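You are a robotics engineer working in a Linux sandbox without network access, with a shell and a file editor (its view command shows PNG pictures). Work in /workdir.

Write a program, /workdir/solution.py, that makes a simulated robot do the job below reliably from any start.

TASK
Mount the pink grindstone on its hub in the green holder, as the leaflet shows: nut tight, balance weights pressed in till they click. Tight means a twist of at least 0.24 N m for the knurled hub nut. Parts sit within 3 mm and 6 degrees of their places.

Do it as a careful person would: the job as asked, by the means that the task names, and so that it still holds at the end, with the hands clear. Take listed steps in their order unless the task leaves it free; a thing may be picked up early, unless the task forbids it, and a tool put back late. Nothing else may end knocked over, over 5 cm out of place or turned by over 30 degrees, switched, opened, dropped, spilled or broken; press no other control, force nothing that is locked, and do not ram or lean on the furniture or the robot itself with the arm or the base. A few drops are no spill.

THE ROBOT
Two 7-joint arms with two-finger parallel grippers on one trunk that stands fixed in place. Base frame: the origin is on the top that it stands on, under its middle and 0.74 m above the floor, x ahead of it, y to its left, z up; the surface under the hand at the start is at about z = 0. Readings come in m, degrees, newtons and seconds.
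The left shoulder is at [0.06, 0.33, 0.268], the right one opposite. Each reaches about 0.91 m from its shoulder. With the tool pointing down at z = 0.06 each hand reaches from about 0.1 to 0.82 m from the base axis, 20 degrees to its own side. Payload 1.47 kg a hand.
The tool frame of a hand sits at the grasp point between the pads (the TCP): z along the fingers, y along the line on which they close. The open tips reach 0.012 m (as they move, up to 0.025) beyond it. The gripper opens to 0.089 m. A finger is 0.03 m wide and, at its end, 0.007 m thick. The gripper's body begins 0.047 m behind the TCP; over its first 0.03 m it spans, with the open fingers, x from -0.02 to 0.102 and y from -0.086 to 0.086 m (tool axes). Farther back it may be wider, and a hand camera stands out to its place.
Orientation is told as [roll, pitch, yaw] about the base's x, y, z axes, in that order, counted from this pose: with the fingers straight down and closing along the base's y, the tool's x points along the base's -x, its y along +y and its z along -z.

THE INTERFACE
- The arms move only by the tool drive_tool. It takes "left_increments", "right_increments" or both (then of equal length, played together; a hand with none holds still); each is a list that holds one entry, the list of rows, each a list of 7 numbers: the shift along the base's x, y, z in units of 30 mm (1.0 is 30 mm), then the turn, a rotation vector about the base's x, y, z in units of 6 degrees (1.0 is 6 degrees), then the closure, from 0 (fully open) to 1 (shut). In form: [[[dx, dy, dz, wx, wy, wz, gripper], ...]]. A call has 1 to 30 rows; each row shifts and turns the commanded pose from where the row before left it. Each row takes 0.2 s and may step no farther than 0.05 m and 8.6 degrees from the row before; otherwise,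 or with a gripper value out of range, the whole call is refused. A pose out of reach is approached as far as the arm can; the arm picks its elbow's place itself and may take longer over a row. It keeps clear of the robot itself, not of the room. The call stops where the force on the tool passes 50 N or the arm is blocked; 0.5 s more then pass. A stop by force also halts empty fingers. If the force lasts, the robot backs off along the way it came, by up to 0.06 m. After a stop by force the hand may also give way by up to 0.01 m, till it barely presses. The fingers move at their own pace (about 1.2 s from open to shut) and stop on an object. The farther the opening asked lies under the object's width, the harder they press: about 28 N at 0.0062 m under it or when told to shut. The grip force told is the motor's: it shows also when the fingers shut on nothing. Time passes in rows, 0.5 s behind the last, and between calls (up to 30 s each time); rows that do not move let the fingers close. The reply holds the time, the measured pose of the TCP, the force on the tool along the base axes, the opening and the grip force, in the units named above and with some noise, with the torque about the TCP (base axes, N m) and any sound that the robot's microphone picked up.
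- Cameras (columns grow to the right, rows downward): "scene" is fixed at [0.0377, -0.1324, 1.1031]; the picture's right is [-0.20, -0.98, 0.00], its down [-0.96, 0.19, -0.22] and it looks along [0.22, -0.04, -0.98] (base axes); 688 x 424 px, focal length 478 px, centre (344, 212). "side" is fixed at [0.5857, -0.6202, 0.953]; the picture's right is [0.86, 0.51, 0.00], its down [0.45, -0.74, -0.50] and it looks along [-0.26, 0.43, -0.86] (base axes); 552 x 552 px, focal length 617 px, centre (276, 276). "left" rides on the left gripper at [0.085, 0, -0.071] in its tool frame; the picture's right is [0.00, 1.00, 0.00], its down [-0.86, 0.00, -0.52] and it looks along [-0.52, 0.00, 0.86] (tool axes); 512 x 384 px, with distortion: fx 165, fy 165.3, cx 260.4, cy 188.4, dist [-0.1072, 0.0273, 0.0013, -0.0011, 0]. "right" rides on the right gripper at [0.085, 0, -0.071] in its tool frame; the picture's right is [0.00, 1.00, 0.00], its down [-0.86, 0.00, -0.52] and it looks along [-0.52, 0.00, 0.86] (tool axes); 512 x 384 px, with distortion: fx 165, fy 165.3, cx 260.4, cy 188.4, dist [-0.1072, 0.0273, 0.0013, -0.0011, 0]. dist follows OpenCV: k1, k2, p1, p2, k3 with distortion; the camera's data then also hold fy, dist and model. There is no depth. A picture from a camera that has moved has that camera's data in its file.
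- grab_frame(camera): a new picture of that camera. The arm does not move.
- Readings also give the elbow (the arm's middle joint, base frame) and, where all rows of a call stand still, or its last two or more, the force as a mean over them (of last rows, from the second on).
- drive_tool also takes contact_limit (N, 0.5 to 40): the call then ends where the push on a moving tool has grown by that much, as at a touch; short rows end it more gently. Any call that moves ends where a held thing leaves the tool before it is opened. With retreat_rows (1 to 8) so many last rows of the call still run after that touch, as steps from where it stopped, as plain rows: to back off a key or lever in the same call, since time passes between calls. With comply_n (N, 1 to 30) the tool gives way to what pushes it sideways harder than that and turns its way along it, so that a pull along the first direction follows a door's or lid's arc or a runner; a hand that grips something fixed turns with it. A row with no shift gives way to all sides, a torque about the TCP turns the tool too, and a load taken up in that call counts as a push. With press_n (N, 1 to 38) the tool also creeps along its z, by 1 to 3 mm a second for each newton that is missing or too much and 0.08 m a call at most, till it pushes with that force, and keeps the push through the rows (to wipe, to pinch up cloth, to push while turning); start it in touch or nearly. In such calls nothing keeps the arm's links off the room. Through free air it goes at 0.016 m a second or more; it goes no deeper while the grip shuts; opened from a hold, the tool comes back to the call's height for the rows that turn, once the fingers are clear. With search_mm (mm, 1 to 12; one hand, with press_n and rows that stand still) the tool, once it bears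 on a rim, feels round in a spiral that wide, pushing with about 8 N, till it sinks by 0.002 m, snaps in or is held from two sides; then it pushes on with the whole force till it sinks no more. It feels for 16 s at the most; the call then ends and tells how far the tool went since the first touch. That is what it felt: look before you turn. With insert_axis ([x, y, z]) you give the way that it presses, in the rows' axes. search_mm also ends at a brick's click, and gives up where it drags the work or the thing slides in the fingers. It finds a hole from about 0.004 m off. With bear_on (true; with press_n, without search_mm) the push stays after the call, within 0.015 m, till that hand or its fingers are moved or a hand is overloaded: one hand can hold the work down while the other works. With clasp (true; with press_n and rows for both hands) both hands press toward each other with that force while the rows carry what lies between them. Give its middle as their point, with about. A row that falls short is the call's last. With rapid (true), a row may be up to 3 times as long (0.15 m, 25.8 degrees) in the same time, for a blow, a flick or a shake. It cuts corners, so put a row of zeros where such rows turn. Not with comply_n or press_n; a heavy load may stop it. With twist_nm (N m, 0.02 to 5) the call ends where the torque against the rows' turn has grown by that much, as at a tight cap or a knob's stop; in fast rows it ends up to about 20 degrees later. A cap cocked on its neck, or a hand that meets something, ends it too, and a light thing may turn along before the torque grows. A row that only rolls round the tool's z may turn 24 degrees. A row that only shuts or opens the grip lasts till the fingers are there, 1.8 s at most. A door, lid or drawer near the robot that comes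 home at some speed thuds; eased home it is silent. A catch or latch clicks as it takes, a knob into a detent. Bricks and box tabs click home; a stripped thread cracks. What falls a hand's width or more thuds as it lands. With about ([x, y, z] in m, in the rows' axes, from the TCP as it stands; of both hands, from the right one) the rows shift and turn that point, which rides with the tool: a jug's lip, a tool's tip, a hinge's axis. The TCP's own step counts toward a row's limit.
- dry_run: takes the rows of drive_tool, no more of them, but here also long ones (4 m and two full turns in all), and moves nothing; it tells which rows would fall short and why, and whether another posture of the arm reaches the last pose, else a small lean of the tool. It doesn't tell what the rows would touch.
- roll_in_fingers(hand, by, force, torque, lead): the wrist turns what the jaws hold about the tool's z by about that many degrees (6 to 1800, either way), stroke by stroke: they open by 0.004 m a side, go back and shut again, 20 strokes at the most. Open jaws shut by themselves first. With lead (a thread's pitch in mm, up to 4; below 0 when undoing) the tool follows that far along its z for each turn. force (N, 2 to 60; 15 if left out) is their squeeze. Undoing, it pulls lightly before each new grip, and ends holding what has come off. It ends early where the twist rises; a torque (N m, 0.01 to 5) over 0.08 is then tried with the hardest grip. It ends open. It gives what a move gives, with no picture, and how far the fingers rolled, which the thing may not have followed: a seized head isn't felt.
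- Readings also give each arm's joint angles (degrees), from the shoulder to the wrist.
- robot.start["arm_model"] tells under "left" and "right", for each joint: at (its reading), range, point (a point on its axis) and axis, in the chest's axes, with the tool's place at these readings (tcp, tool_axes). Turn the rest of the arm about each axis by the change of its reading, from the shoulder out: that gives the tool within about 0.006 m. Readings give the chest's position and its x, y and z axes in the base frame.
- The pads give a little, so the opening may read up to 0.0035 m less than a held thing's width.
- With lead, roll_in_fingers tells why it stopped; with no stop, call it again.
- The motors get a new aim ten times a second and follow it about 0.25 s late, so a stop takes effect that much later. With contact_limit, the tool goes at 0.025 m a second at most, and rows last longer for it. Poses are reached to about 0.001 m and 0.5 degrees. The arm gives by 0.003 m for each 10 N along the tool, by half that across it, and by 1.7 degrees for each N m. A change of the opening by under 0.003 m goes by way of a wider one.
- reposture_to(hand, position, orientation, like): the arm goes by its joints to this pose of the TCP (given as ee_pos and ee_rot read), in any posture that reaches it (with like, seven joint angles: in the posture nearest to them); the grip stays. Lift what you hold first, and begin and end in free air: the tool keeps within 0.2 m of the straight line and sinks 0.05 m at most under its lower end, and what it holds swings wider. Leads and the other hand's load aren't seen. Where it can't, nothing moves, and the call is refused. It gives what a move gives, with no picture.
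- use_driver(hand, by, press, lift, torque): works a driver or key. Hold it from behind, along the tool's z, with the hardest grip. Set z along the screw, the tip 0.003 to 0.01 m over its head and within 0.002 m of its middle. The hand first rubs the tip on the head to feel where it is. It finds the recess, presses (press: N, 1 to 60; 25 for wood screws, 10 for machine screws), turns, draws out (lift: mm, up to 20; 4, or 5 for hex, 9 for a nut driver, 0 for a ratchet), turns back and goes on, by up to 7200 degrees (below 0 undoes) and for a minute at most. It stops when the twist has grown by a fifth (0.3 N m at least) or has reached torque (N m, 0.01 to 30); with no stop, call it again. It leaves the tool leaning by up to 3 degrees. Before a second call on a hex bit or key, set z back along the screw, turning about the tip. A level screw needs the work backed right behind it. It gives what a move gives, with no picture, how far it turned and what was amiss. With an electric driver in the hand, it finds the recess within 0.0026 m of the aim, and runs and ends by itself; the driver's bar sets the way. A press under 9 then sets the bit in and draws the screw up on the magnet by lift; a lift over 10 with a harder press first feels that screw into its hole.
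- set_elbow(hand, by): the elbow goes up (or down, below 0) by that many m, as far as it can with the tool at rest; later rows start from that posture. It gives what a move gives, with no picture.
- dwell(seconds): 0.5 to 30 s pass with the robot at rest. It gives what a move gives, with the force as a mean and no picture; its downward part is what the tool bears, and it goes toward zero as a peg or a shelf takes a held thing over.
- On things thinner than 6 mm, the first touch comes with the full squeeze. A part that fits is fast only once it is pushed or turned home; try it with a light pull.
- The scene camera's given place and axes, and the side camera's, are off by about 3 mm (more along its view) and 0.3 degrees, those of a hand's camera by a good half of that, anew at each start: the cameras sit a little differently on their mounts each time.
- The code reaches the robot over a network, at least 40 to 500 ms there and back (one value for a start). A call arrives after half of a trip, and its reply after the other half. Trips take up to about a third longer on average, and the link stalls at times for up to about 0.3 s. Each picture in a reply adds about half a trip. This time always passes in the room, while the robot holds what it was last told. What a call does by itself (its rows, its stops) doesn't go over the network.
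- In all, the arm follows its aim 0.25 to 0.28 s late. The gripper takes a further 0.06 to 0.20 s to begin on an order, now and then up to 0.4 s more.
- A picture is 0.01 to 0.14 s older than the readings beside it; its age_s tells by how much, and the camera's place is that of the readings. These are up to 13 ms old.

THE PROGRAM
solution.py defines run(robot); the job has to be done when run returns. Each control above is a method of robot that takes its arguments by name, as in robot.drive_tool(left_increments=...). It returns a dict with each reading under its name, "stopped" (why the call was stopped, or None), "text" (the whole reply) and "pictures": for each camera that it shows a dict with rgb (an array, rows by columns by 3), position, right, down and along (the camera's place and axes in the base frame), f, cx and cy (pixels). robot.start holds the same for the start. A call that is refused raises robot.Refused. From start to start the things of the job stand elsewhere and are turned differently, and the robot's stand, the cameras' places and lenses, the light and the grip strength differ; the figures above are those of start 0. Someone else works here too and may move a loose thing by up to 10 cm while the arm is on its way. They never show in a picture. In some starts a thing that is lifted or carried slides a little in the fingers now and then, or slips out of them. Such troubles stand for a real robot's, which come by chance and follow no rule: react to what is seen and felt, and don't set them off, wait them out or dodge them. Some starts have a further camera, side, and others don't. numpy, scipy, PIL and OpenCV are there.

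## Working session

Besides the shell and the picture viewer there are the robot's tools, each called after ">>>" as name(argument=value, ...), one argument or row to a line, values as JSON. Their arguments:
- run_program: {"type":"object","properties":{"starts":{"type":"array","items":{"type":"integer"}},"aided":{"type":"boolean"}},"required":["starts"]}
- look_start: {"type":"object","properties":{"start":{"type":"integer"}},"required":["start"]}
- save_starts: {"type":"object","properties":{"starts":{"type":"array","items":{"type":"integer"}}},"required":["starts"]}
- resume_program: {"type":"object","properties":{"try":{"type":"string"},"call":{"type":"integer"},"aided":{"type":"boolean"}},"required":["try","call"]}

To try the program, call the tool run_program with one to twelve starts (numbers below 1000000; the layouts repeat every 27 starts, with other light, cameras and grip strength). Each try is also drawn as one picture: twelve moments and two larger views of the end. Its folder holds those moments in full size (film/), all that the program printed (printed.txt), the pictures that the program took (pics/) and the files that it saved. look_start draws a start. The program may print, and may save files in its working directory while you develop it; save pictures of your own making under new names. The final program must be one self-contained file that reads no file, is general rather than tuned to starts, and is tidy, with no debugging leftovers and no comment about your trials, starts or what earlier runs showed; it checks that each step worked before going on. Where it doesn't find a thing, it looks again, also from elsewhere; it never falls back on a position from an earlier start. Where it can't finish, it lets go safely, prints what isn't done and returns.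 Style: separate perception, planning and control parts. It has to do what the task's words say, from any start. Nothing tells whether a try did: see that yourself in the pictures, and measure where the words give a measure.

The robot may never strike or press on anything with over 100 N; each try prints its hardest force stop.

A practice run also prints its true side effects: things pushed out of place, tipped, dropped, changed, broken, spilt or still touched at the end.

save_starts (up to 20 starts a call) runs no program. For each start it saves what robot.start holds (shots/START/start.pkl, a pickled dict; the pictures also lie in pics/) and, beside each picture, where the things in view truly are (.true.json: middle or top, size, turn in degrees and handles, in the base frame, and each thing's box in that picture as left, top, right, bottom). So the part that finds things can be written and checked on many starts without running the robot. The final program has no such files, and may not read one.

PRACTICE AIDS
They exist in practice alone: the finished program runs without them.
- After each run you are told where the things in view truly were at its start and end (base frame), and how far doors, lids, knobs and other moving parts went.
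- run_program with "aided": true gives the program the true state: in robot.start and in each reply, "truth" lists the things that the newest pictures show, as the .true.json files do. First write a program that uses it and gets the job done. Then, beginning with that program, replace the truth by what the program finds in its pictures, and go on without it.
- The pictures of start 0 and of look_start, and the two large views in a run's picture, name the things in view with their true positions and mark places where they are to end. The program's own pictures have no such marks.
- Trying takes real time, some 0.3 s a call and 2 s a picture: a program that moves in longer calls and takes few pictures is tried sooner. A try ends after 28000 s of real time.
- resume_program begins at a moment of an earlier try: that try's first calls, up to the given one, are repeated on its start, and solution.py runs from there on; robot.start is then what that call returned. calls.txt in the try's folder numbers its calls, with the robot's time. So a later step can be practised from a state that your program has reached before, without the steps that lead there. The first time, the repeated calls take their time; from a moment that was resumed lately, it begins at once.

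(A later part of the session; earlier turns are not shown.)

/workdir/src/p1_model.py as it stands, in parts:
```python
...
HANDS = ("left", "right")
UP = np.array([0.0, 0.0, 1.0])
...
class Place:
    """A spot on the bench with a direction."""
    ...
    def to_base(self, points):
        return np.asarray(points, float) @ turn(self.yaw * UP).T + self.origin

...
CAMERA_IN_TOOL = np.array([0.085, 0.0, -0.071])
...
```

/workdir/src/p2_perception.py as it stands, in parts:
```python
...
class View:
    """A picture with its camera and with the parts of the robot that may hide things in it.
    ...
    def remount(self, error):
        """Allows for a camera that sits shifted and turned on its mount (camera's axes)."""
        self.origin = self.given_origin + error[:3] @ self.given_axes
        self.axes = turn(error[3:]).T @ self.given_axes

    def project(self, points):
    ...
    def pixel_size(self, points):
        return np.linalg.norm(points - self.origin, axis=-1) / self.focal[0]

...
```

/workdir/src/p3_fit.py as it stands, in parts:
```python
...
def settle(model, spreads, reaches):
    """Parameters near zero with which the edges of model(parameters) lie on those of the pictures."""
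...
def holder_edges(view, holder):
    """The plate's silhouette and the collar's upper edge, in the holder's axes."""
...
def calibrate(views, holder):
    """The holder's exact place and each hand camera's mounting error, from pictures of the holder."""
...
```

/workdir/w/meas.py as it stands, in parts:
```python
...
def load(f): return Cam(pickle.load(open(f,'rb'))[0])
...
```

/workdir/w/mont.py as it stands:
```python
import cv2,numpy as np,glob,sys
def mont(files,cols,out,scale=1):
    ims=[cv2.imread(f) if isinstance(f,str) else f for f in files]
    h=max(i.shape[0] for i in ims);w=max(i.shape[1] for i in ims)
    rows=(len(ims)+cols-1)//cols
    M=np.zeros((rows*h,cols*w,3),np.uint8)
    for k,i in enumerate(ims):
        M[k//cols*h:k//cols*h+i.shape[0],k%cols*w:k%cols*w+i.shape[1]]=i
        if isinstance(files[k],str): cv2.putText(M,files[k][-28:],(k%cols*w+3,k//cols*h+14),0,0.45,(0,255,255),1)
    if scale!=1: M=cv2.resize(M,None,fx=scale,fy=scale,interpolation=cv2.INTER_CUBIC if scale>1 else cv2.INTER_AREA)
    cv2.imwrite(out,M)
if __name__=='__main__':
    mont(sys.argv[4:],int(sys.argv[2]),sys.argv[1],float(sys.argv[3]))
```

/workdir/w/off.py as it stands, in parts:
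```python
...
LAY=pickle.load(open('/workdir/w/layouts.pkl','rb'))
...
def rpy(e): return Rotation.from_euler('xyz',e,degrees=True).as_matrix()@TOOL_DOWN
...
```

>>> run_program(
  starts=[3,16],
  aided=true,
)

```text
start 3: the program ran to its end; ended at 133 s after 103 calls; force stops 0; side effects: none; picture: runs/011_start3/film.png
truly, at the start (base frame, m): wheel hub middle [0.22, 0.332, 0.035], turned 68.0 degrees; blue card blotter middle [0.417, 0.322, 0.021], turned -116.0 degrees; pink grindstone middle [0.352, -0.205, 0.038], turned -122.0 degrees; blue card blotter middle [0.376, 0.235, 0.021], turned -116.0 degrees; outer flange middle [0.329, 0.069, 0.006], turned -167.0 degrees; knurled hub nut middle [0.109, -0.139, 0.01], turned 11.0 degrees; brass balance weight middle [0.243, -0.005, 0.012], turned 71.0 degrees; brass balance weight middle [0.184, -0.115, 0.012], turned 120.0 degrees; brass balance weight middle [0.346, -0.35, 0.012], turned 64.0 degrees; wheel rest middle [0.352, -0.205, 0.019], turned -122.0 degrees; weight block middle [0.255, -0.31, 0.007], turned -90.0 degrees; leaflet middle [0.596, -0.073, 0.133], turned -92.0 degrees; blotter board middle [0.396, 0.278, 0.013], turned -116.0 degrees; black crate middle [0.67, -0.485, 0.052], turned -87.0 degrees
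truly, at the end (base frame, m): wheel hub middle [0.22, 0.332, 0.035], turned 68.0 degrees; blue card blotter middle [0.417, 0.322, 0.021], turned -116.0 degrees; pink grindstone middle [0.352, -0.205, 0.038], turned -122.0 degrees; blue card blotter middle [0.376, 0.235, 0.021], turned -116.0 degrees; outer flange middle [0.329, 0.069, 0.006], turned -167.0 degrees; knurled hub nut middle [0.109, -0.139, 0.01], turned 11.0 degrees; brass balance weight middle [0.243, -0.005, 0.012], turned 71.0 degrees; brass balance weight middle [0.184, -0.115, 0.012], turned 120.0 degrees; brass balance weight middle [0.346, -0.35, 0.012], turned 64.0 degrees; weight block middle [0.255, -0.31, 0.007], turned -90.0 degrees; wheel rest middle [0.352, -0.205, 0.019], turned -122.0 degrees; black crate middle [0.67, -0.485, 0.052], turned -87.0 degrees; leaflet middle [0.596, -0.073, 0.133], turned -92.0 degrees
]), joints=array([ 62.2065, -13.2305,  -0.0003, 143.0991,   0.002 ,  50.1317,  32.1983]), cost=np.float64(0.061513190638986505))
    104.0 drive l  [0.1074, -0.1393, 0.1538] [0.2, -0.1, -150.1] F [0.5, 0.0, 2.0] Mz -0.03 w 0.026 0.1  
    105.6 repos r  [0.3135, -0.2369, 0.3081] [0.0, 0.0, -160.1] F [1.1, -0.3, -0.3] Mz -0.02 w 0.0719 0.1 dq1 
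    108.0 repos l  [0.2339, 0.0004, 0.1582] [0.0, -0.1, 150.0] F [-0.3, 0.5, -0.1] Mz 0.0 w 0.026 0.0 dq0 
   view 26 left hover weight
    111.3 drive l  [0.2323, 0.0004, 0.0703] [0.0, -0.1, 150.0] F [-0.5, 1.0, 0.8] Mz -0.01 w 0.026 0.1  
   view 27 left near weight
    113.5 drive l  [0.2349, -0.0002, 0.1586] [0.1, 0.1, 150.0] F [-0.1, 0.1, -1.0] Mz 0.02 w 0.026 0.1  
PART Part(kind='weight', foot=array([ 0.184, -0.115,  0.   ]), axis=array([0., 0., 1.]), mounted=False) Stance(hand='left', position=array([ 0.1945, -0.115 ,  0.1584]), rotation=array([[-1.,  0.,  0.],
       [ 0.,  1.,  0.],
       [ 0.,  0., -1.]]), joints=array([  73.1974,    3.8305,    0.0007,  124.5057,    0.0032,   51.664 , -106.8114]), cost=np.float64(0.022838095763319525))
    114.8 repos r  [0.33, -0.3309, 0.308] [-0.4, -0.1, 180.0] F [-0.2, 0.1, -0.3] Mz -0.01 w 0.0719 0.0 dq0 
    118.3 repos l  [0.1941, -0.1153, 0.1579] [-0.1, -0.2, 0.0] F [-0.3, -0.4, -0.1] Mz 0.01 w 0.026 0.0 dq5 
   view 28 left hover weight
    121.7 drive l  [0.1942, -0.1138, 0.0703] [0.1, 0.2, 0.0] F [-0.4, 0.3, 0.5] Mz -0.01 w 0.026 0.2  
   view 29 left near weight
    123.8 drive l  [0.1955, -0.1157, 0.1585] [0.0, 0.2, 0.1] F [-0.3, -0.4, 0.4] Mz -0.02 w 0.026 0.0  
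PART Part(kind='weight', foot=array([ 0.346, -0.35 ,  0.   ]), axis=array([0., 0., 1.]), mounted=False) Stance(hand='right', position=array([ 0.3512, -0.3591,  0.1584]), rotation=array([[ 0.5  , -0.866,  0.   ],
       [-0.866, -0.5  ,  0.   ],
       [ 0.   ,  0.   , -1.   ]]), joints=array([ -5.7083, -30.7966,  -0.0054, 157.2853,   0.0022,  53.5043,  54.3   ]), cost=np.float64(0.13114535515082557))
    125.7 drive r  [0.3298, -0.3297, 0.3081] [0.1, -0.1, 180.0] F [0.2, 0.4, 0.5] Mz -0.04 w 0.0264 0.1  
    127.6 repos r  [0.3511, -0.3589, 0.1582] [0.0, 0.0, 120.1] F [0.2, -0.8, 0.2] Mz -0.07 w 0.0264 0.0 dq1 
   view 30 right hover weight
    130.9 drive r  [0.3505, -0.3594, 0.0693] [0.0, -0.1, 120.0] F [0.3, 0.0, 1.0] Mz -0.02 w 0.0264 0.1  
   view 31 right near weight
    133.1 drive r  [0.3516, -0.3588, 0.159] [0.0, -0.1, 120.0] F [-0.4, -0.1, 0.5] Mz 0.01 w 0.0264 0.1  
real 1797950348.3211396

start 16: the program ran to its end; ended at 153 s after 101 calls; force stops 0; side effects: none; picture: runs/011_start16/film.png
truly, at the start (base frame, m): wheel hub middle [0.306, 0.339, 0.035], turned 113.0 degrees; blue card blotter middle [0.245, 0.134, 0.021], turned -100.0 degrees; pink grindstone middle [0.345, -0.351, 0.038], turned -81.0 degrees; blue card blotter middle [0.229, 0.04, 0.021], turned -100.0 degrees; outer flange middle [0.361, 0.039, 0.006], turned -52.0 degrees; knurled hub nut middle [0.222, -0.241, 0.01], turned 68.0 degrees; brass balance weight middle [0.134, -0.491, 0.012], turned -173.0 degrees; brass balance weight middle [0.207, -0.03, 0.012], turned -173.0 degrees; brass balance weight middle [0.364, -0.119, 0.006], turned 90.0 degrees; leaflet middle [0.531, -0.016, 0.133], turned -95.0 degrees; wheel rest middle [0.345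, -0.351, 0.019], turned -81.0 degrees; black crate middle [0.62, -0.535, 0.052], turned -87.0 degrees; blotter board middle [0.237, 0.087, 0.013], turned -100.0 degrees; weight block middle [0.205, -0.36, 0.007], turned -90.0 degrees
truly, at the end (base frame, m): wheel hub middle [0.306, 0.339, 0.035], turned 113.0 degrees; blue card blotter middle [0.245, 0.134, 0.021], turned -100.0 degrees; pink grindstone middle [0.345, -0.351, 0.038], turned -81.0 degrees; blue card blotter middle [0.229, 0.04, 0.021], turned -100.0 degrees; outer flange middle [0.361, 0.039, 0.006], turned -52.0 degrees; knurled hub nut middle [0.222, -0.241, 0.01], turned 68.0 degrees; brass balance weight middle [0.134, -0.491, 0.012], turned -173.0 degrees; brass balance weight middle [0.207, -0.03, 0.012], turned -173.0 degrees; brass balance weight middle [0.364, -0.119, 0.006], turned 90.0 degrees; leaflet middle [0.531, -0.016, 0.133], turned -95.0 degrees; blotter board middle [0.237, 0.087, 0.013], turned -100.0 degrees; wheel rest middle [0.345, -0.351, 0.019], turned -81.0 degrees; weight block middle [0.205, -0.36, 0.007], turned -90.0 degrees; dog block middle [0.32, 0.825, 0.014], turned -90.0 degrees
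r  [0.3136, -0.4216, 0.3082] [0.0, -0.1, 160.2] F [0.4, 0.8, -0.6] Mz -0.02 w 0.0259 0.1  
    116.1 repos l  [0.2669, 0.1564, 0.3076] [0.3, 0.1, 140.1] F [0.1, -1.0, 0.2] Mz 0.01 w 0.044 0.0 dq0 
    117.8 repos r  [0.1579, -0.5336, 0.1555] [-0.2, -14.9, 120.1] F [-1.0, -0.7, -0.1] Mz 0.0 w 0.0259 0.0 dq1 
   view 26 right hover weight
    121.8 drive r  [0.1468, -0.5126, 0.0665] [0.0, -15.2, 119.9] F [-0.4, 0.0, 0.4] Mz 0.01 w 0.0259 0.1  
   view 27 right near weight
    124.3 drive r  [0.159, -0.5344, 0.155] [0.0, -15.2, 119.9] F [-0.2, 0.4, 0.0] Mz -0.03 w 0.0259 0.0  
PART Part(kind='weight', foot=array([ 0.207, -0.03 ,  0.   ]), axis=array([0., 0., 1.]), mounted=False) Stance(hand='left', position=array([ 0.1979, -0.0353,  0.1584]), rotation=array([[ 0.866,  0.5  ,  0.   ],
       [ 0.5  , -0.866,  0.   ],
       [ 0.   ,  0.   , -1.   ]]), joints=array([ 69.3031,  -9.7548,   0.0014, 139.6944,   0.0065,  50.0632,  99.3018]), cost=np.float64(0.13389752581202385))
    126.1 drive l  [0.267, 0.1561, 0.3077] [0.2, 0.1, 140.1] F [-0.2, -0.3, -0.9] Mz 0.02 w 0.0257 0.1  
    129.0 repos l  [0.1982, -0.0359, 0.158] [-0.1, -0.1, -150.2] F [0.0, -0.2, 0.5] Mz -0.01 w 0.0257 0.0 dq3 
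   view 28 left hover weight
    132.9 drive l  [0.1966, -0.0355, 0.0701] [0.0, 0.3, -149.9] F [0.1, 0.0, -0.7] Mz -0.02 w 0.0257 0.0  
   view 29 left near weight
    135.4 drive l  [0.1989, -0.0336, 0.1582] [0.2, -0.3, -149.8] F [0.4, -0.3, 0.1] Mz 0.0 w 0.0257 0.0  
PART Part(kind='weight', foot=array([ 0.364 , -0.1305,  0.006 ]), axis=array([0., 1., 0.]), mounted=False) Stance(hand='right', position=array([0.364 , 0.0107, 0.1466]), rotation=array([[-0.    , -1.    ,  0.    ],
       [-0.7071,  0.    , -0.7071],
       [ 0.7071, -0.    , -0.7071]]), joints=array([ 59.5436,  33.9366,   0.4033,  87.4428, -21.2184,  98.9019, 154.4069]), cost=np.float64(3.2216125884116202))
    138.7 repos l  [0.2672, 0.5035, 0.3082] [0.3, 0.1, -140.2] F [0.3, 0.3, -0.3] Mz 0.01 w 0.0257 0.2 dq1 
    140.9 repos r  [0.2662, -0.5041, 0.308] [0.0, -0.1, 140.0] F [-0.9, -0.2, -0.5] Mz 0.0 w 0.0259 0.0 dq1 
    145.6 repos r  [0.3644, 0.0109, 0.1468] [0.2, 45.0, 90.0] F [0.0, 0.3, 0.1] Mz -0.01 w 0.0259 0.1 dq0 
   view 30 right hover weight
    149.8 drive r  [0.3639, -0.0727, 0.0643] [-0.2, 45.0, 89.7] F [0.0, 0.4, -0.4] Mz 0.0 w 0.0259 0.0  
   view 31 right near weight
    152.4 drive r  [0.3646, 0.0124, 0.147] [-0.2, 45.0, 89.8] F [-0.5, -0.2, -0.2] Mz 0.03 w 0.0259 0.1  
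real 1797950356.8690908
```

```bash
cd /workdir && grep -h "^real" runs/011_start*/printed.txt; grep -A3 CALIB runs/011_start*/printed.txt | cut -c1-330 | grep -v PART | head -4; grep -h "REFUSED\|NOREACH\|STOP\| > " runs/011_start*/printed.txt | sort | uniq -c | cut -c1-250; sed -n 6,22p runs/011_start3/printed.txt | cut -c1-130; cd w; cat >> off.py <<'E'
def loadviews(d,err=True):
    V=[]
    try: E=pickle.load(open(d+'/calib.pkl','rb'))
    except FileNotFoundError: E=None
    for f in sorted(glob.glob(d+'/v[0-9]*.pkl')):
        r=pickle.load(open(f,'rb'));p=r['picture'];p['rgb']=cv2.imdecode(np.frombuffer(p['png'],np.uint8),1)
        v=View(r['camera'],p,r['links'],r['hands'],r['colour']);v.rgb=p['rgb'];v.truth=r['truth'];v.tag=r['tag'];v.id=int(f[-7:-4]);v.rec=r
        if err and E and v.camera in E['errors']: v.remount(E['errors'][v.camera])
        V.append(v)
    return V,E
E
cat > t.py <<'E'
from off import *
V,E=loadviews('../runs/011_start3')
for v in V:
    if v.camera in HANDS:
        p,R,_=v.hands[HANDS.index(v.camera)];print(v.id,v.camera,v.tag,(v.given_origin-p)@R*1000,v.rec['picture']['age_s'],v.given_axes[2]@R)
E
python3 t.py
```

```text
real 1797950257.6452544
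real 1797950356.8690908
real 1797950257.914301
real 1797950348.3211396
runs/011_start16/printed.txt:CALIB Place(origin=array([ 0.2798, -0.1249,  0.    ]), yaw=np.float64(0.01629428923410133)) {'left': array([ 0.003 , -0.002 , -0.0015, -0.1478, -0.1177, -0.0709]), 'right': array([-0.0008,  0.0001,  0.0007, -0.2527,  0.0622, -0.0072])}
runs/011_start16/printed.txt-       [ 0.933 , -0.2588,  0.25  ],
runs/011_start16/printed.txt-       [ 0.2588,  0.    , -0.9659]]), joints=array([68.6532, 32.3881,  0.6366, 84.9326,  1.5861, 47.7692, -6.7735]), cost=np.float64(0.3715002690534493))
--
      3.5 repos l  [0.3436, 0.3595, 0.1923] [-0.1, 4.8, 44.9] F [1.2, 0.0, 0.1] Mz 0.01 w 0.0889 0.1 dq2 
   view 4 left survey
      6.4 repos l  [0.3436, 0.1781, 0.1916] [0.0, 4.8, 44.9] F [0.8, -0.5, 1.1] Mz -0.03 w 0.0889 0.0 dq0 
   view 5 left survey
     11.2 repos r  [0.3141, -0.4225, 0.3078] [0.0, -0.3, 159.8] F [-0.1, 0.1, -0.7] Mz 0.03 w 0.0889 0.1 dq1 
     12.7 repos l  [0.3283, -0.0775, 0.1198] [0.4, 0.0, -0.3] F [0.7, -0.6, -0.5] Mz -0.02 w 0.0889 0.0 dq2 
   view 6 left calib
     17.2 repos l  [0.3284, -0.0764, 0.1203] [0.0, 0.0, 120.1] F [-0.5, -0.3, 1.1] Mz -0.02 w 0.0889 0.0 dq1 
   view 7 left calib
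     21.6 repos l  [0.3284, -0.0759, 0.1199] [0.2, 0.0, -119.9] F [0.0, -0.9, 0.2] Mz 0.02 w 0.0889 0.0 dq1 
   view 8 left calib
   view 9 scene fixed
     25.6 repos r  [0.2329, -0.4626, 0.1917] [0.1, 4.9, -135.0] F [0.2, 0.8, -0.6] Mz 0.01 w 0.0889 0.0 dq0 
   view 10 right survey
     29.9 repos l  [0.1953, 0.0957, 0.3079] [0.1, 0.2, 120.2] F [0.1, 0.5, -0.4] Mz 0.0 w 0.0889 0.1 dq2 
     31.5 repos r  [0.2893, -0.325, 0.1918] [-0.2, 5.0, -89.8] F [0.5, -0.4, -0.5] Mz -0.02 w 0.0889 0.0 dq0 
   view 11 right survey
1 right  [ 85.4   0.4 -71.3] 0.049 [-0.519 -0.     0.855]
2 left  [ 84.5  -0.8 -71.5] 0.031 [-0.518 -0.     0.855]
4 left survey [ 85.347  -1.322 -70.929] 0.027 [-0.518 -0.002  0.856]
5 left survey [ 85.418  -1.251 -70.923] 0.021 [-0.518 -0.002  0.856]
6 left calib [ 84.4    -1.124 -70.998] 0.048 [-0.518  0.001  0.855]
7 left calib [ 86.552   0.088 -71.1  ] 0.05 [-0.516 -0.     0.857]
8 left calib [ 84.287   1.237 -70.996] 0.042 [-0.517  0.002  0.856]
10 right survey [ 85.33   -0.849 -71.473] 0.037 [-0.517  0.002  0.856]
11 right survey [ 85.735  -0.85  -71.521] 0.023 [-0.519  0.002  0.855]
12 right calib [ 85.663   0.353 -71.451] 0.027 [-0.518 -0.     0.855]
13 right calib [ 85.049  -0.455 -71.451] 0.048 [-0.517  0.002  0.856]
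14 right calib [ 84.625   0.444 -71.554] 0.027 [-0.517 -0.     0.856]
16 right hover hub [ 85.854   0.224 -71.18 ] 0.035 [-0.519  0.001  0.855]
17 right near hub [ 85.748   0.26  -71.313] 0.024 [-0.519  0.001  0.855]
18 left hover blotter [ 85.392   1.372 -71.103] 0.023 [-0.516  0.001  0.856]
19 left near blotter [ 85.009   1.036 -71.102] 0.032 [-0.516  0.001  0.856]
20 right hover blotter [ 85.406  -0.554 -71.452] 0.05 [-0.518  0.002  0.856]
21 right near blotter [ 85.326  -0.169 -71.402] 0.024 [-0.517  0.002  0.856]
22 left hover flange [ 84.687   0.915 -71.452] 0.038 [-0.517  0.001  0.856]
23 left near flange [ 84.477   1.152 -71.153] 0.038 [-0.517  0.001  0.856]
24 left hover nut [ 85.183   1.159 -71.201] 0.027 [-0.516  0.001  0.856]
25 left near nut [ 84.846   0.986 -71.103] 0.03 [-0.516  0.002  0.857]
26 left hover weight [ 86.159   0.645 -70.95 ] 0.046 [-0.516  0.     0.857]
27 left near weight [ 85.971   0.522 -71.45 ] 0.022 [-0.516  0.     0.856]
28 left hover weight [ 84.254  -0.8   -70.992] 0.037 [-0.518  0.     0.855]
29 left near weight [ 84.549  -1.076 -71.107] 0.027 [-0.519 -0.     0.855]
30 right hover weight [ 84.318   0.14  -71.547] 0.027 [-0.516  0.     0.857]
31 right near weight [ 84.282   0.004 -71.447] 0.039 [-0.516  0.     0.857]
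```

```bash
cd /workdir/w; cat > t.py <<'E'
from off import *
np.set_printoptions(precision=2)
for d in ('011_start3','011_start16'):
    V,E=loadviews('../runs/'+d)
    for h in HANDS:
        A=[];b=[]
        for v in V:
            if v.camera==h and not v.tag.startswith('near'):
                p,R,_=v.hands[HANDS.index(h)];A.append(np.c_[R,np.eye(3)]);b.append((v.given_origin-p)*1000)
        x=np.linalg.lstsq(np.vstack(A),np.concatenate(b),rcond=None)[0];print(d,h,x,np.std(np.vstack(A)@x-np.concatenate(b)).round(2))
        for v in V:
            if v.camera==h and v.tag.startswith('near'):
                p,R,_=v.hands[HANDS.index(h)];print('   ',(v.given_origin-p)*1000-np.c_[R,np.eye(3)]@x,end='')
        print()
    H=Place(*E['holder']);print(H,[np.r_[e[:3]*1000,e[3:]] for e in E['errors'].values()])
    for v in V:
        if v.camera in HANDS and v.pixel_size(H.origin)<0.0022:
            pts,dirs=holder_edges(v,H)
            if len(pts)<60: continue
            def model(x):
                P=Place(H.origin+[x[0],x[1],0],H.yaw+x[2]);return [(v,P.to_base(pts),P.to_base(dirs)-P.origin)]
            x=settle(model,[0.005,0.005,3],(2,1.5));print('  ',v.id,v.camera,v.tag,x*[1000,1000,1],len(pts))
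E
python3 t.py
```

```text
011_start3 left [ 85.12   0.04 -70.68   0.7   -1.04   0.42] 0.16
    [-0.3   0.13 -0.01]    [-0.06 -0.07  0.04]    [-0.46  0.09 -0.01]    [-0.2   0.2   0.34]    [-0.13 -0.08 -0.01]
011_start3 right [ 85.1    0.01 -70.73  -0.44   0.51   0.74] 0.14
    [ 0.42  0.03 -0.  ]    [ 0.4  -0.22 -0.06]    [ 0.04  0.2  -0.02]
Place(origin=array([ 0.33, -0.08,  0.  ]), yaw=np.float64(0.03331950198917299)) [array([-0.23, -1.94, -1.29, -0.1 ,  0.3 ,  0.14]), array([-4.32,  1.31,  4.32, -0.03,  0.25,  0.15])]
   6 left calib [ 0.11 -0.03  0.04] 105
   7 left calib [ 0.1  -0.09  0.05] 107
   8 left calib [ 0.09 -0.17 -0.04] 107
   12 right calib [ 0.11 -0.01 -0.02] 105
   13 right calib [-2.16  1.13 -0.08] 109
   14 right calib [-0.17 -1.54 -0.21] 106
   22 left hover flange [-0.1  -2.12 -0.21] 65
   26 left hover weight [-0.26 -0.06  0.15] 101
   27 left near weight [ 0.3  -0.19 -0.07] 62
   28 left hover weight [ 1.44 -0.12 -0.34] 63
011_start16 left [ 85.07  -0.09 -68.4   -0.09   0.85   2.61] 0.13
    [-0.16  0.23  0.04]    [ 0.17  0.16 -0.16]    [-0.15 -0.    0.05]
011_start16 right [ 85.13   0.02 -71.02  -0.11  -0.41   0.28] 0.14
    [0.37 0.01 0.08]    [ 0.02 -0.47 -0.1 ]    [ 0.35 -0.56 -0.24]    [-0.21  0.18 -0.09]    [ 0.23 -0.11  0.4 ]
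Place(origin=array([ 0.28, -0.12,  0.  ]), yaw=np.float64(0.01629428923410133)) [array([ 2.97, -1.98, -1.47, -0.15, -0.12, -0.07]), array([-0.81,  0.07,  0.7 , -0.25,  0.06, -0.01])]
   5 left survey [-0.02 -0.    0.03] 96
   6 left calib [-0.05  0.69 -0.02] 105
   7 left calib [0.08 0.83 0.03] 107
   8 left calib [0.01 0.63 0.02] 107
   11 right survey [ 0.02 -0.01  0.03] 104
   12 right calib [-0.06 -0.24 -0.11] 106
   13 right calib [ 0.12 -0.25  0.13] 108
   14 right calib [-0.13 -0.46  0.15] 106
   22 left hover flange [-0.07 -0.25 -0.08] 102
   24 left hover nut [-0.13  0.78 -0.07] 88
   28 left hover weight [-0.38  0.89 -0.1 ] 104
   29 left near weight [ 0.18 -0.12  0.  ] 99
   30 right hover weight [-0.09 -1.72  0.12] 106
   31 right near weight [-0.64 -1.6   0.05] 97
```

```bash
cd /workdir/w; cat > t.py <<'E'
from off import *
np.set_printoptions(precision=2)
ims=[]
for d in ('011_start3','011_start16'):
    V,E=loadviews('../runs/'+d,False)
    for h in HANDS:
        W=[v for v in V if v.camera==h and not v.tag.startswith('near')];i=HANDS.index(h)
        o=np.mean([v.given_origin-v.hands[i][0]-v.hands[i][1]@CAMERA_IN_TOOL for v in W],0)
        a=np.radians(31.1);M=np.array([[0,1,0],[-np.cos(a),0,-np.sin(a)],[-np.sin(a),0,np.cos(a)]]).T
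        r=np.array([Rotation.from_matrix(v.given_axes.T@(v.hands[i][1]@M).T).as_rotvec(degrees=True) for v in W])
        A=np.vstack([np.c_[v.hands[i][1],np.eye(3)] for v in W]);x=np.linalg.lstsq(A,r.ravel(),rcond=0.1)[0]
        print(h,o*1000,x,np.std(A@x-r.ravel()).round(3))
        for v in V:
            if v.camera==h: v.given_origin=v.given_origin-o
    H,err=calibrate(V[:16],Place(*E['holder']));print(H.origin*1000,[np.r_[e[:3]*1000,e[3:]] for e in err.values()])
    for v in V:
        if v.camera in HANDS: v.remount(err[v.camera])
        if v.camera in HANDS and v.pixel_size(H.origin)<0.0022:
            pts,dirs=holder_edges(v,H)
            if len(pts)<60: continue
            def model(x):
                P=Place(H.origin+[x[0],x[1],0],H.yaw+x[2]);return [(v,P.to_base(pts),P.to_base(dirs)-P.origin)]
            x=settle(model,[0.005,0.005,3],(2,1.5));print('  ',v.id,v.camera[0],v.tag[:5],(x*1000)[:2],end='')
            if v.tag=='calib' and d=='011_start3':
                c=v.project(H.origin+0.02*UP).astype(int)-75;im=cv2.resize(v.rgb[c[1]:c[1]+150,c[0]:c[0]+150,::-1],None,fx=4,fy=4,interpolation=cv2.INTER_CUBIC)
                for u in v.project(H.to_base(pts)): cv2.circle(im,tuple(int(x) for x in (u-c+0.5)*4),1,(0,0,255),-1)
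                ims.append(im)
    print()
mont(ims,3,'a.png',0.85)
E
python3 t.py
```

```text
left [ 0.69 -1.04  0.11] [ 0.02 -0.03 -0.03 -0.03 -0.08  0.03] 0.023
right [-0.44  0.55  0.47] [-0.01 -0.06 -0.03 -0.05 -0.07  0.03] 0.022
[330.38 -75.09   0.  ] [array([-0.1 , -1.89, -1.43, -0.1 ,  0.26,  0.1 ]), array([-2.63, -0.67,  3.59, -0.38,  0.06, -0.05])]
   6 l calib [-0.12  0.14]   7 l calib [-0.09  0.12]   8 l calib [-0.16  0.06]   12 r calib [ 0.08 -0.12]   13 r calib [ 0.2  -0.08]   14 r calib [ 0.06 -0.05]   22 l hover [-0.34 -1.84]   26 l hover [-0.41  0.19]   27 l near  [ 0.09 -0.01]   28 l hover [1.19 0.06]
left [-0.16  0.8   0.01] [ 0.01 -0.03 -0.02  0.03  0.07  0.02] 0.027
right [-0.12 -0.41  0.31] [ 0.01 -0.02 -0.04  0.02  0.06  0.  ] 0.029
[ 279.91 -124.85    0.  ] [array([ 2.46, -1.72, -1.14, -0.07,  0.05, -0.04]), array([-0.66,  0.41,  1.  , -0.19,  0.02,  0.01])]
   5 l surve [-0.02  0.  ]   6 l calib [-0.02 -0.07]   7 l calib [0.06 0.02]   8 l calib [ 0.08 -0.18]   11 r surve [-0.01  0.15]   12 r calib [-0.12  0.19]   13 r calib [0.08 0.11]   14 r calib [-0.1  -0.04]   22 l hover [ 0.24 -0.45]   24 l hover [-0.21 -0.16]   28 l hover [-0.29 -0.07]   29 l near  [ 0.01 -0.98]   30 r hover [ 0.12 -1.  ]   31 r near  [-0.3  -0.89]
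```

View /workdir/w/a.png

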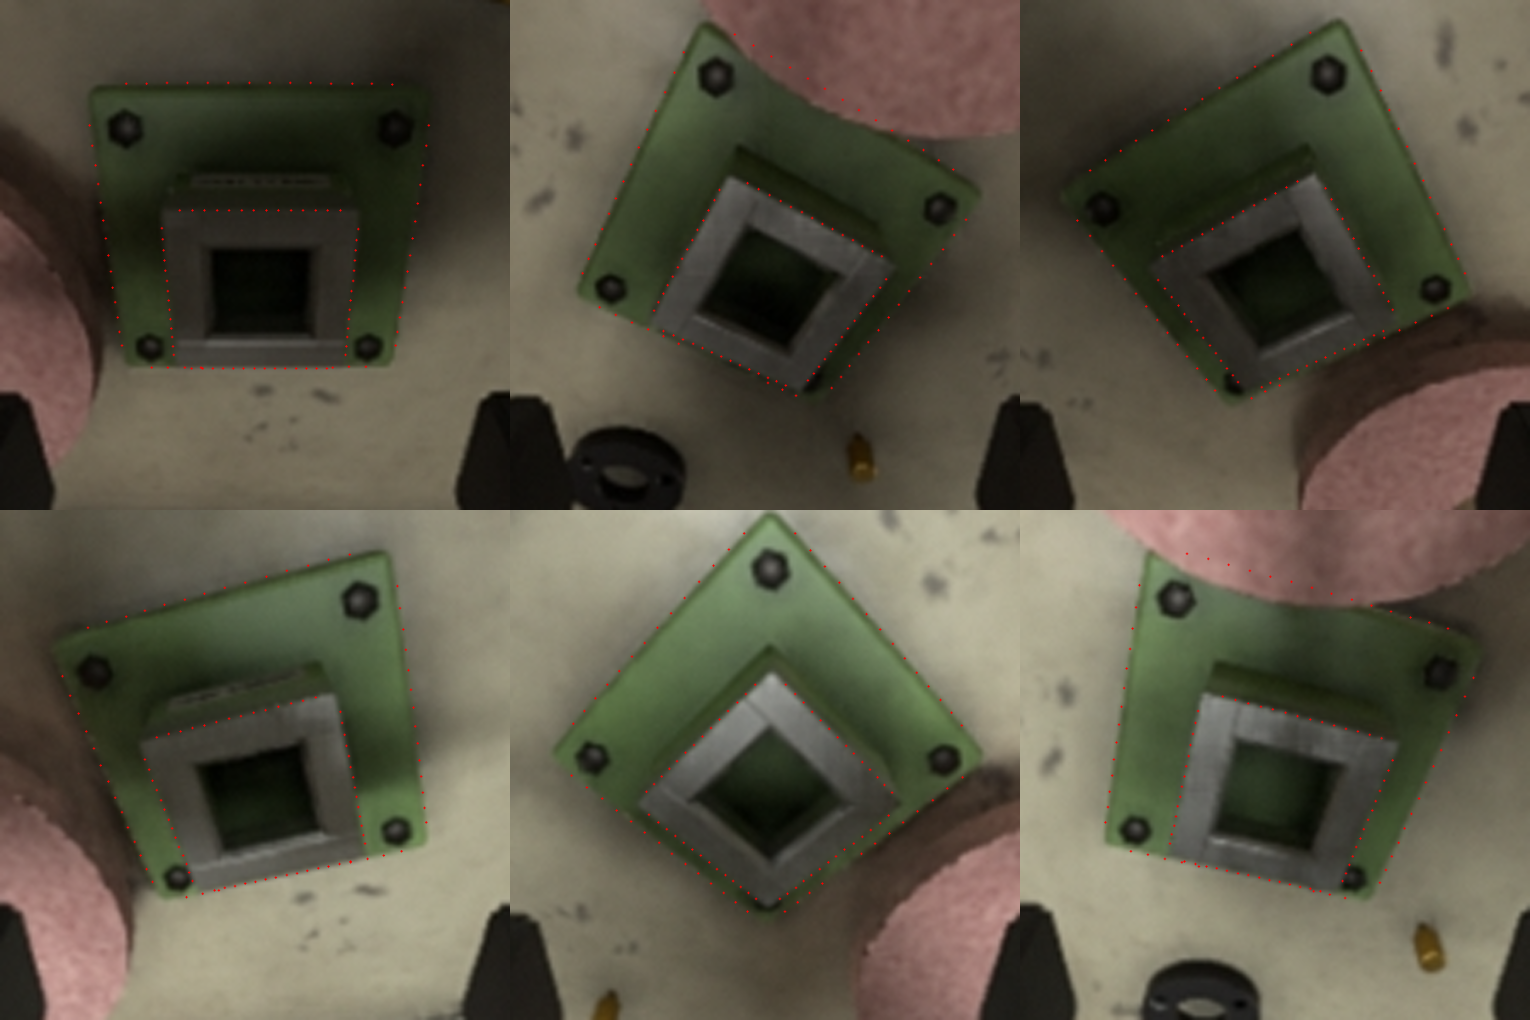

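```bash
cd /workdir/w; cat > t.py <<'E'
from off import *
np.set_printoptions(precision=1)
for s in list(LAY)[:14]:
    S=pickle.load(open(f'/workdir/shots/{s}/start.pkl','rb'));o=[]
    for h in HANDS:
        p=S['pictures'][h];R=rpy(S[h+'_ee_rot']);o+=[(np.array(p['position'])-S[h+'_ee_pos'])@R*1000,np.degrees(np.array(p['along'])@R)[:2],np.degrees(np.array(p['right'])@R)[:1],round(p['f'])]
    print(s,*o)
E
python3 t.py
```

```text
0 [ 86.   -0.4 -71.2] [-29.6   0. ] [0.] 165 [ 84.3   0.2 -71.6] [-29.6   0. ] [0.] 165
1 [ 84.   -0.5 -71.3] [-29.7  -0. ] [-0.] 165 [ 85.7   0.  -71.4] [-29.7  -0. ] [-0.] 165
2 [ 83.9  -0.4 -70.7] [-29.6  -0. ] [-0.] 165 [ 85.6   0.4 -71.6] [-29.5  -0. ] [0.] 165
3 [ 84.5  -0.8 -71.5] [-29.7  -0. ] [0.] 165 [ 85.4   0.4 -71.3] [-29.7  -0. ] [0.] 165
4 [ 85.6  -0.5 -71. ] [-29.7  -0. ] [0.1] 165 [ 84.6   0.3 -71.2] [-29.7   0. ] [0.1] 165
5 [ 84.5  -0.8 -71.1] [-29.7   0.1] [0.] 165 [ 85.1   0.6 -71.4] [-29.7   0.1] [0.] 165
6 [ 85.5  -0.9 -71.1] [-29.6  -0. ] [-0.] 165 [ 85.4   0.4 -71.4] [-29.6  -0. ] [-0.] 165
7 [ 84.    0.2 -71.3] [-29.6   0. ] [0.1] 165 [ 85.6  -0.2 -71.3] [-29.6   0. ] [0.1] 165
8 [ 85.6  -0.1 -70.8] [-29.7  -0.1] [-0.] 165 [ 84.7  -0.1 -71.3] [-29.7  -0.1] [-0.] 165
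9 [ 86.7   0.1 -70.8] [-29.6   0. ] [-0.] 165 [ 84.3   0.  -71.6] [-29.6   0. ] [-0.] 165
10 [ 84.4   0.  -71. ] [-29.6   0. ] [0.] 165 [ 85.4   0.2 -71.3] [-29.6   0.1] [0.] 165
11 [ 85.2  -0.7 -71.4] [-29.6   0.1] [0.] 165 [ 84.7   0.4 -71.3] [-29.6   0.1] [0.] 165
12 [ 84.5  -0.4 -71. ] [-29.7  -0.1] [0.] 165 [ 84.9   0.2 -71.2] [-29.7  -0. ] [0.1] 165
13 [ 85.6   0.  -71. ] [-29.6   0.1] [0.] 165 [ 84.8   0.1 -71.3] [-29.6   0.1] [0.] 165
```

```bash
cd /workdir; ls; ls src w; wc -l src/*.py; cat build.sh w/build.sh 2>/dev/null
```

```text
__pycache__
pics
runs
shots
solution.py
src
start0
w
src:
p1_model.py
p2_perception.py
p3_fit.py
p5_planning.py
p6_control.py

w:
a.png
b.png
build.sh
c.png
collect.py
dbg.py
e1.py
e2.py
e3.py
e4.py
e5.py
e6.py
e7.py
e8.py
layouts.pkl
lib0.py
meas.py
mont.py
off.py
plan_test.py
pr.sh
t.py
  290 src/p1_model.py
  233 src/p2_perception.py
  162 src/p3_fit.py
  377 src/p5_planning.py
  179 src/p6_control.py
 1241 total
#!/bin/bash
cd /workdir; cat src/p[0-9]*.py "$@" > solution.py; python3 -m py_compile solution.py && wc -l solution.py
```

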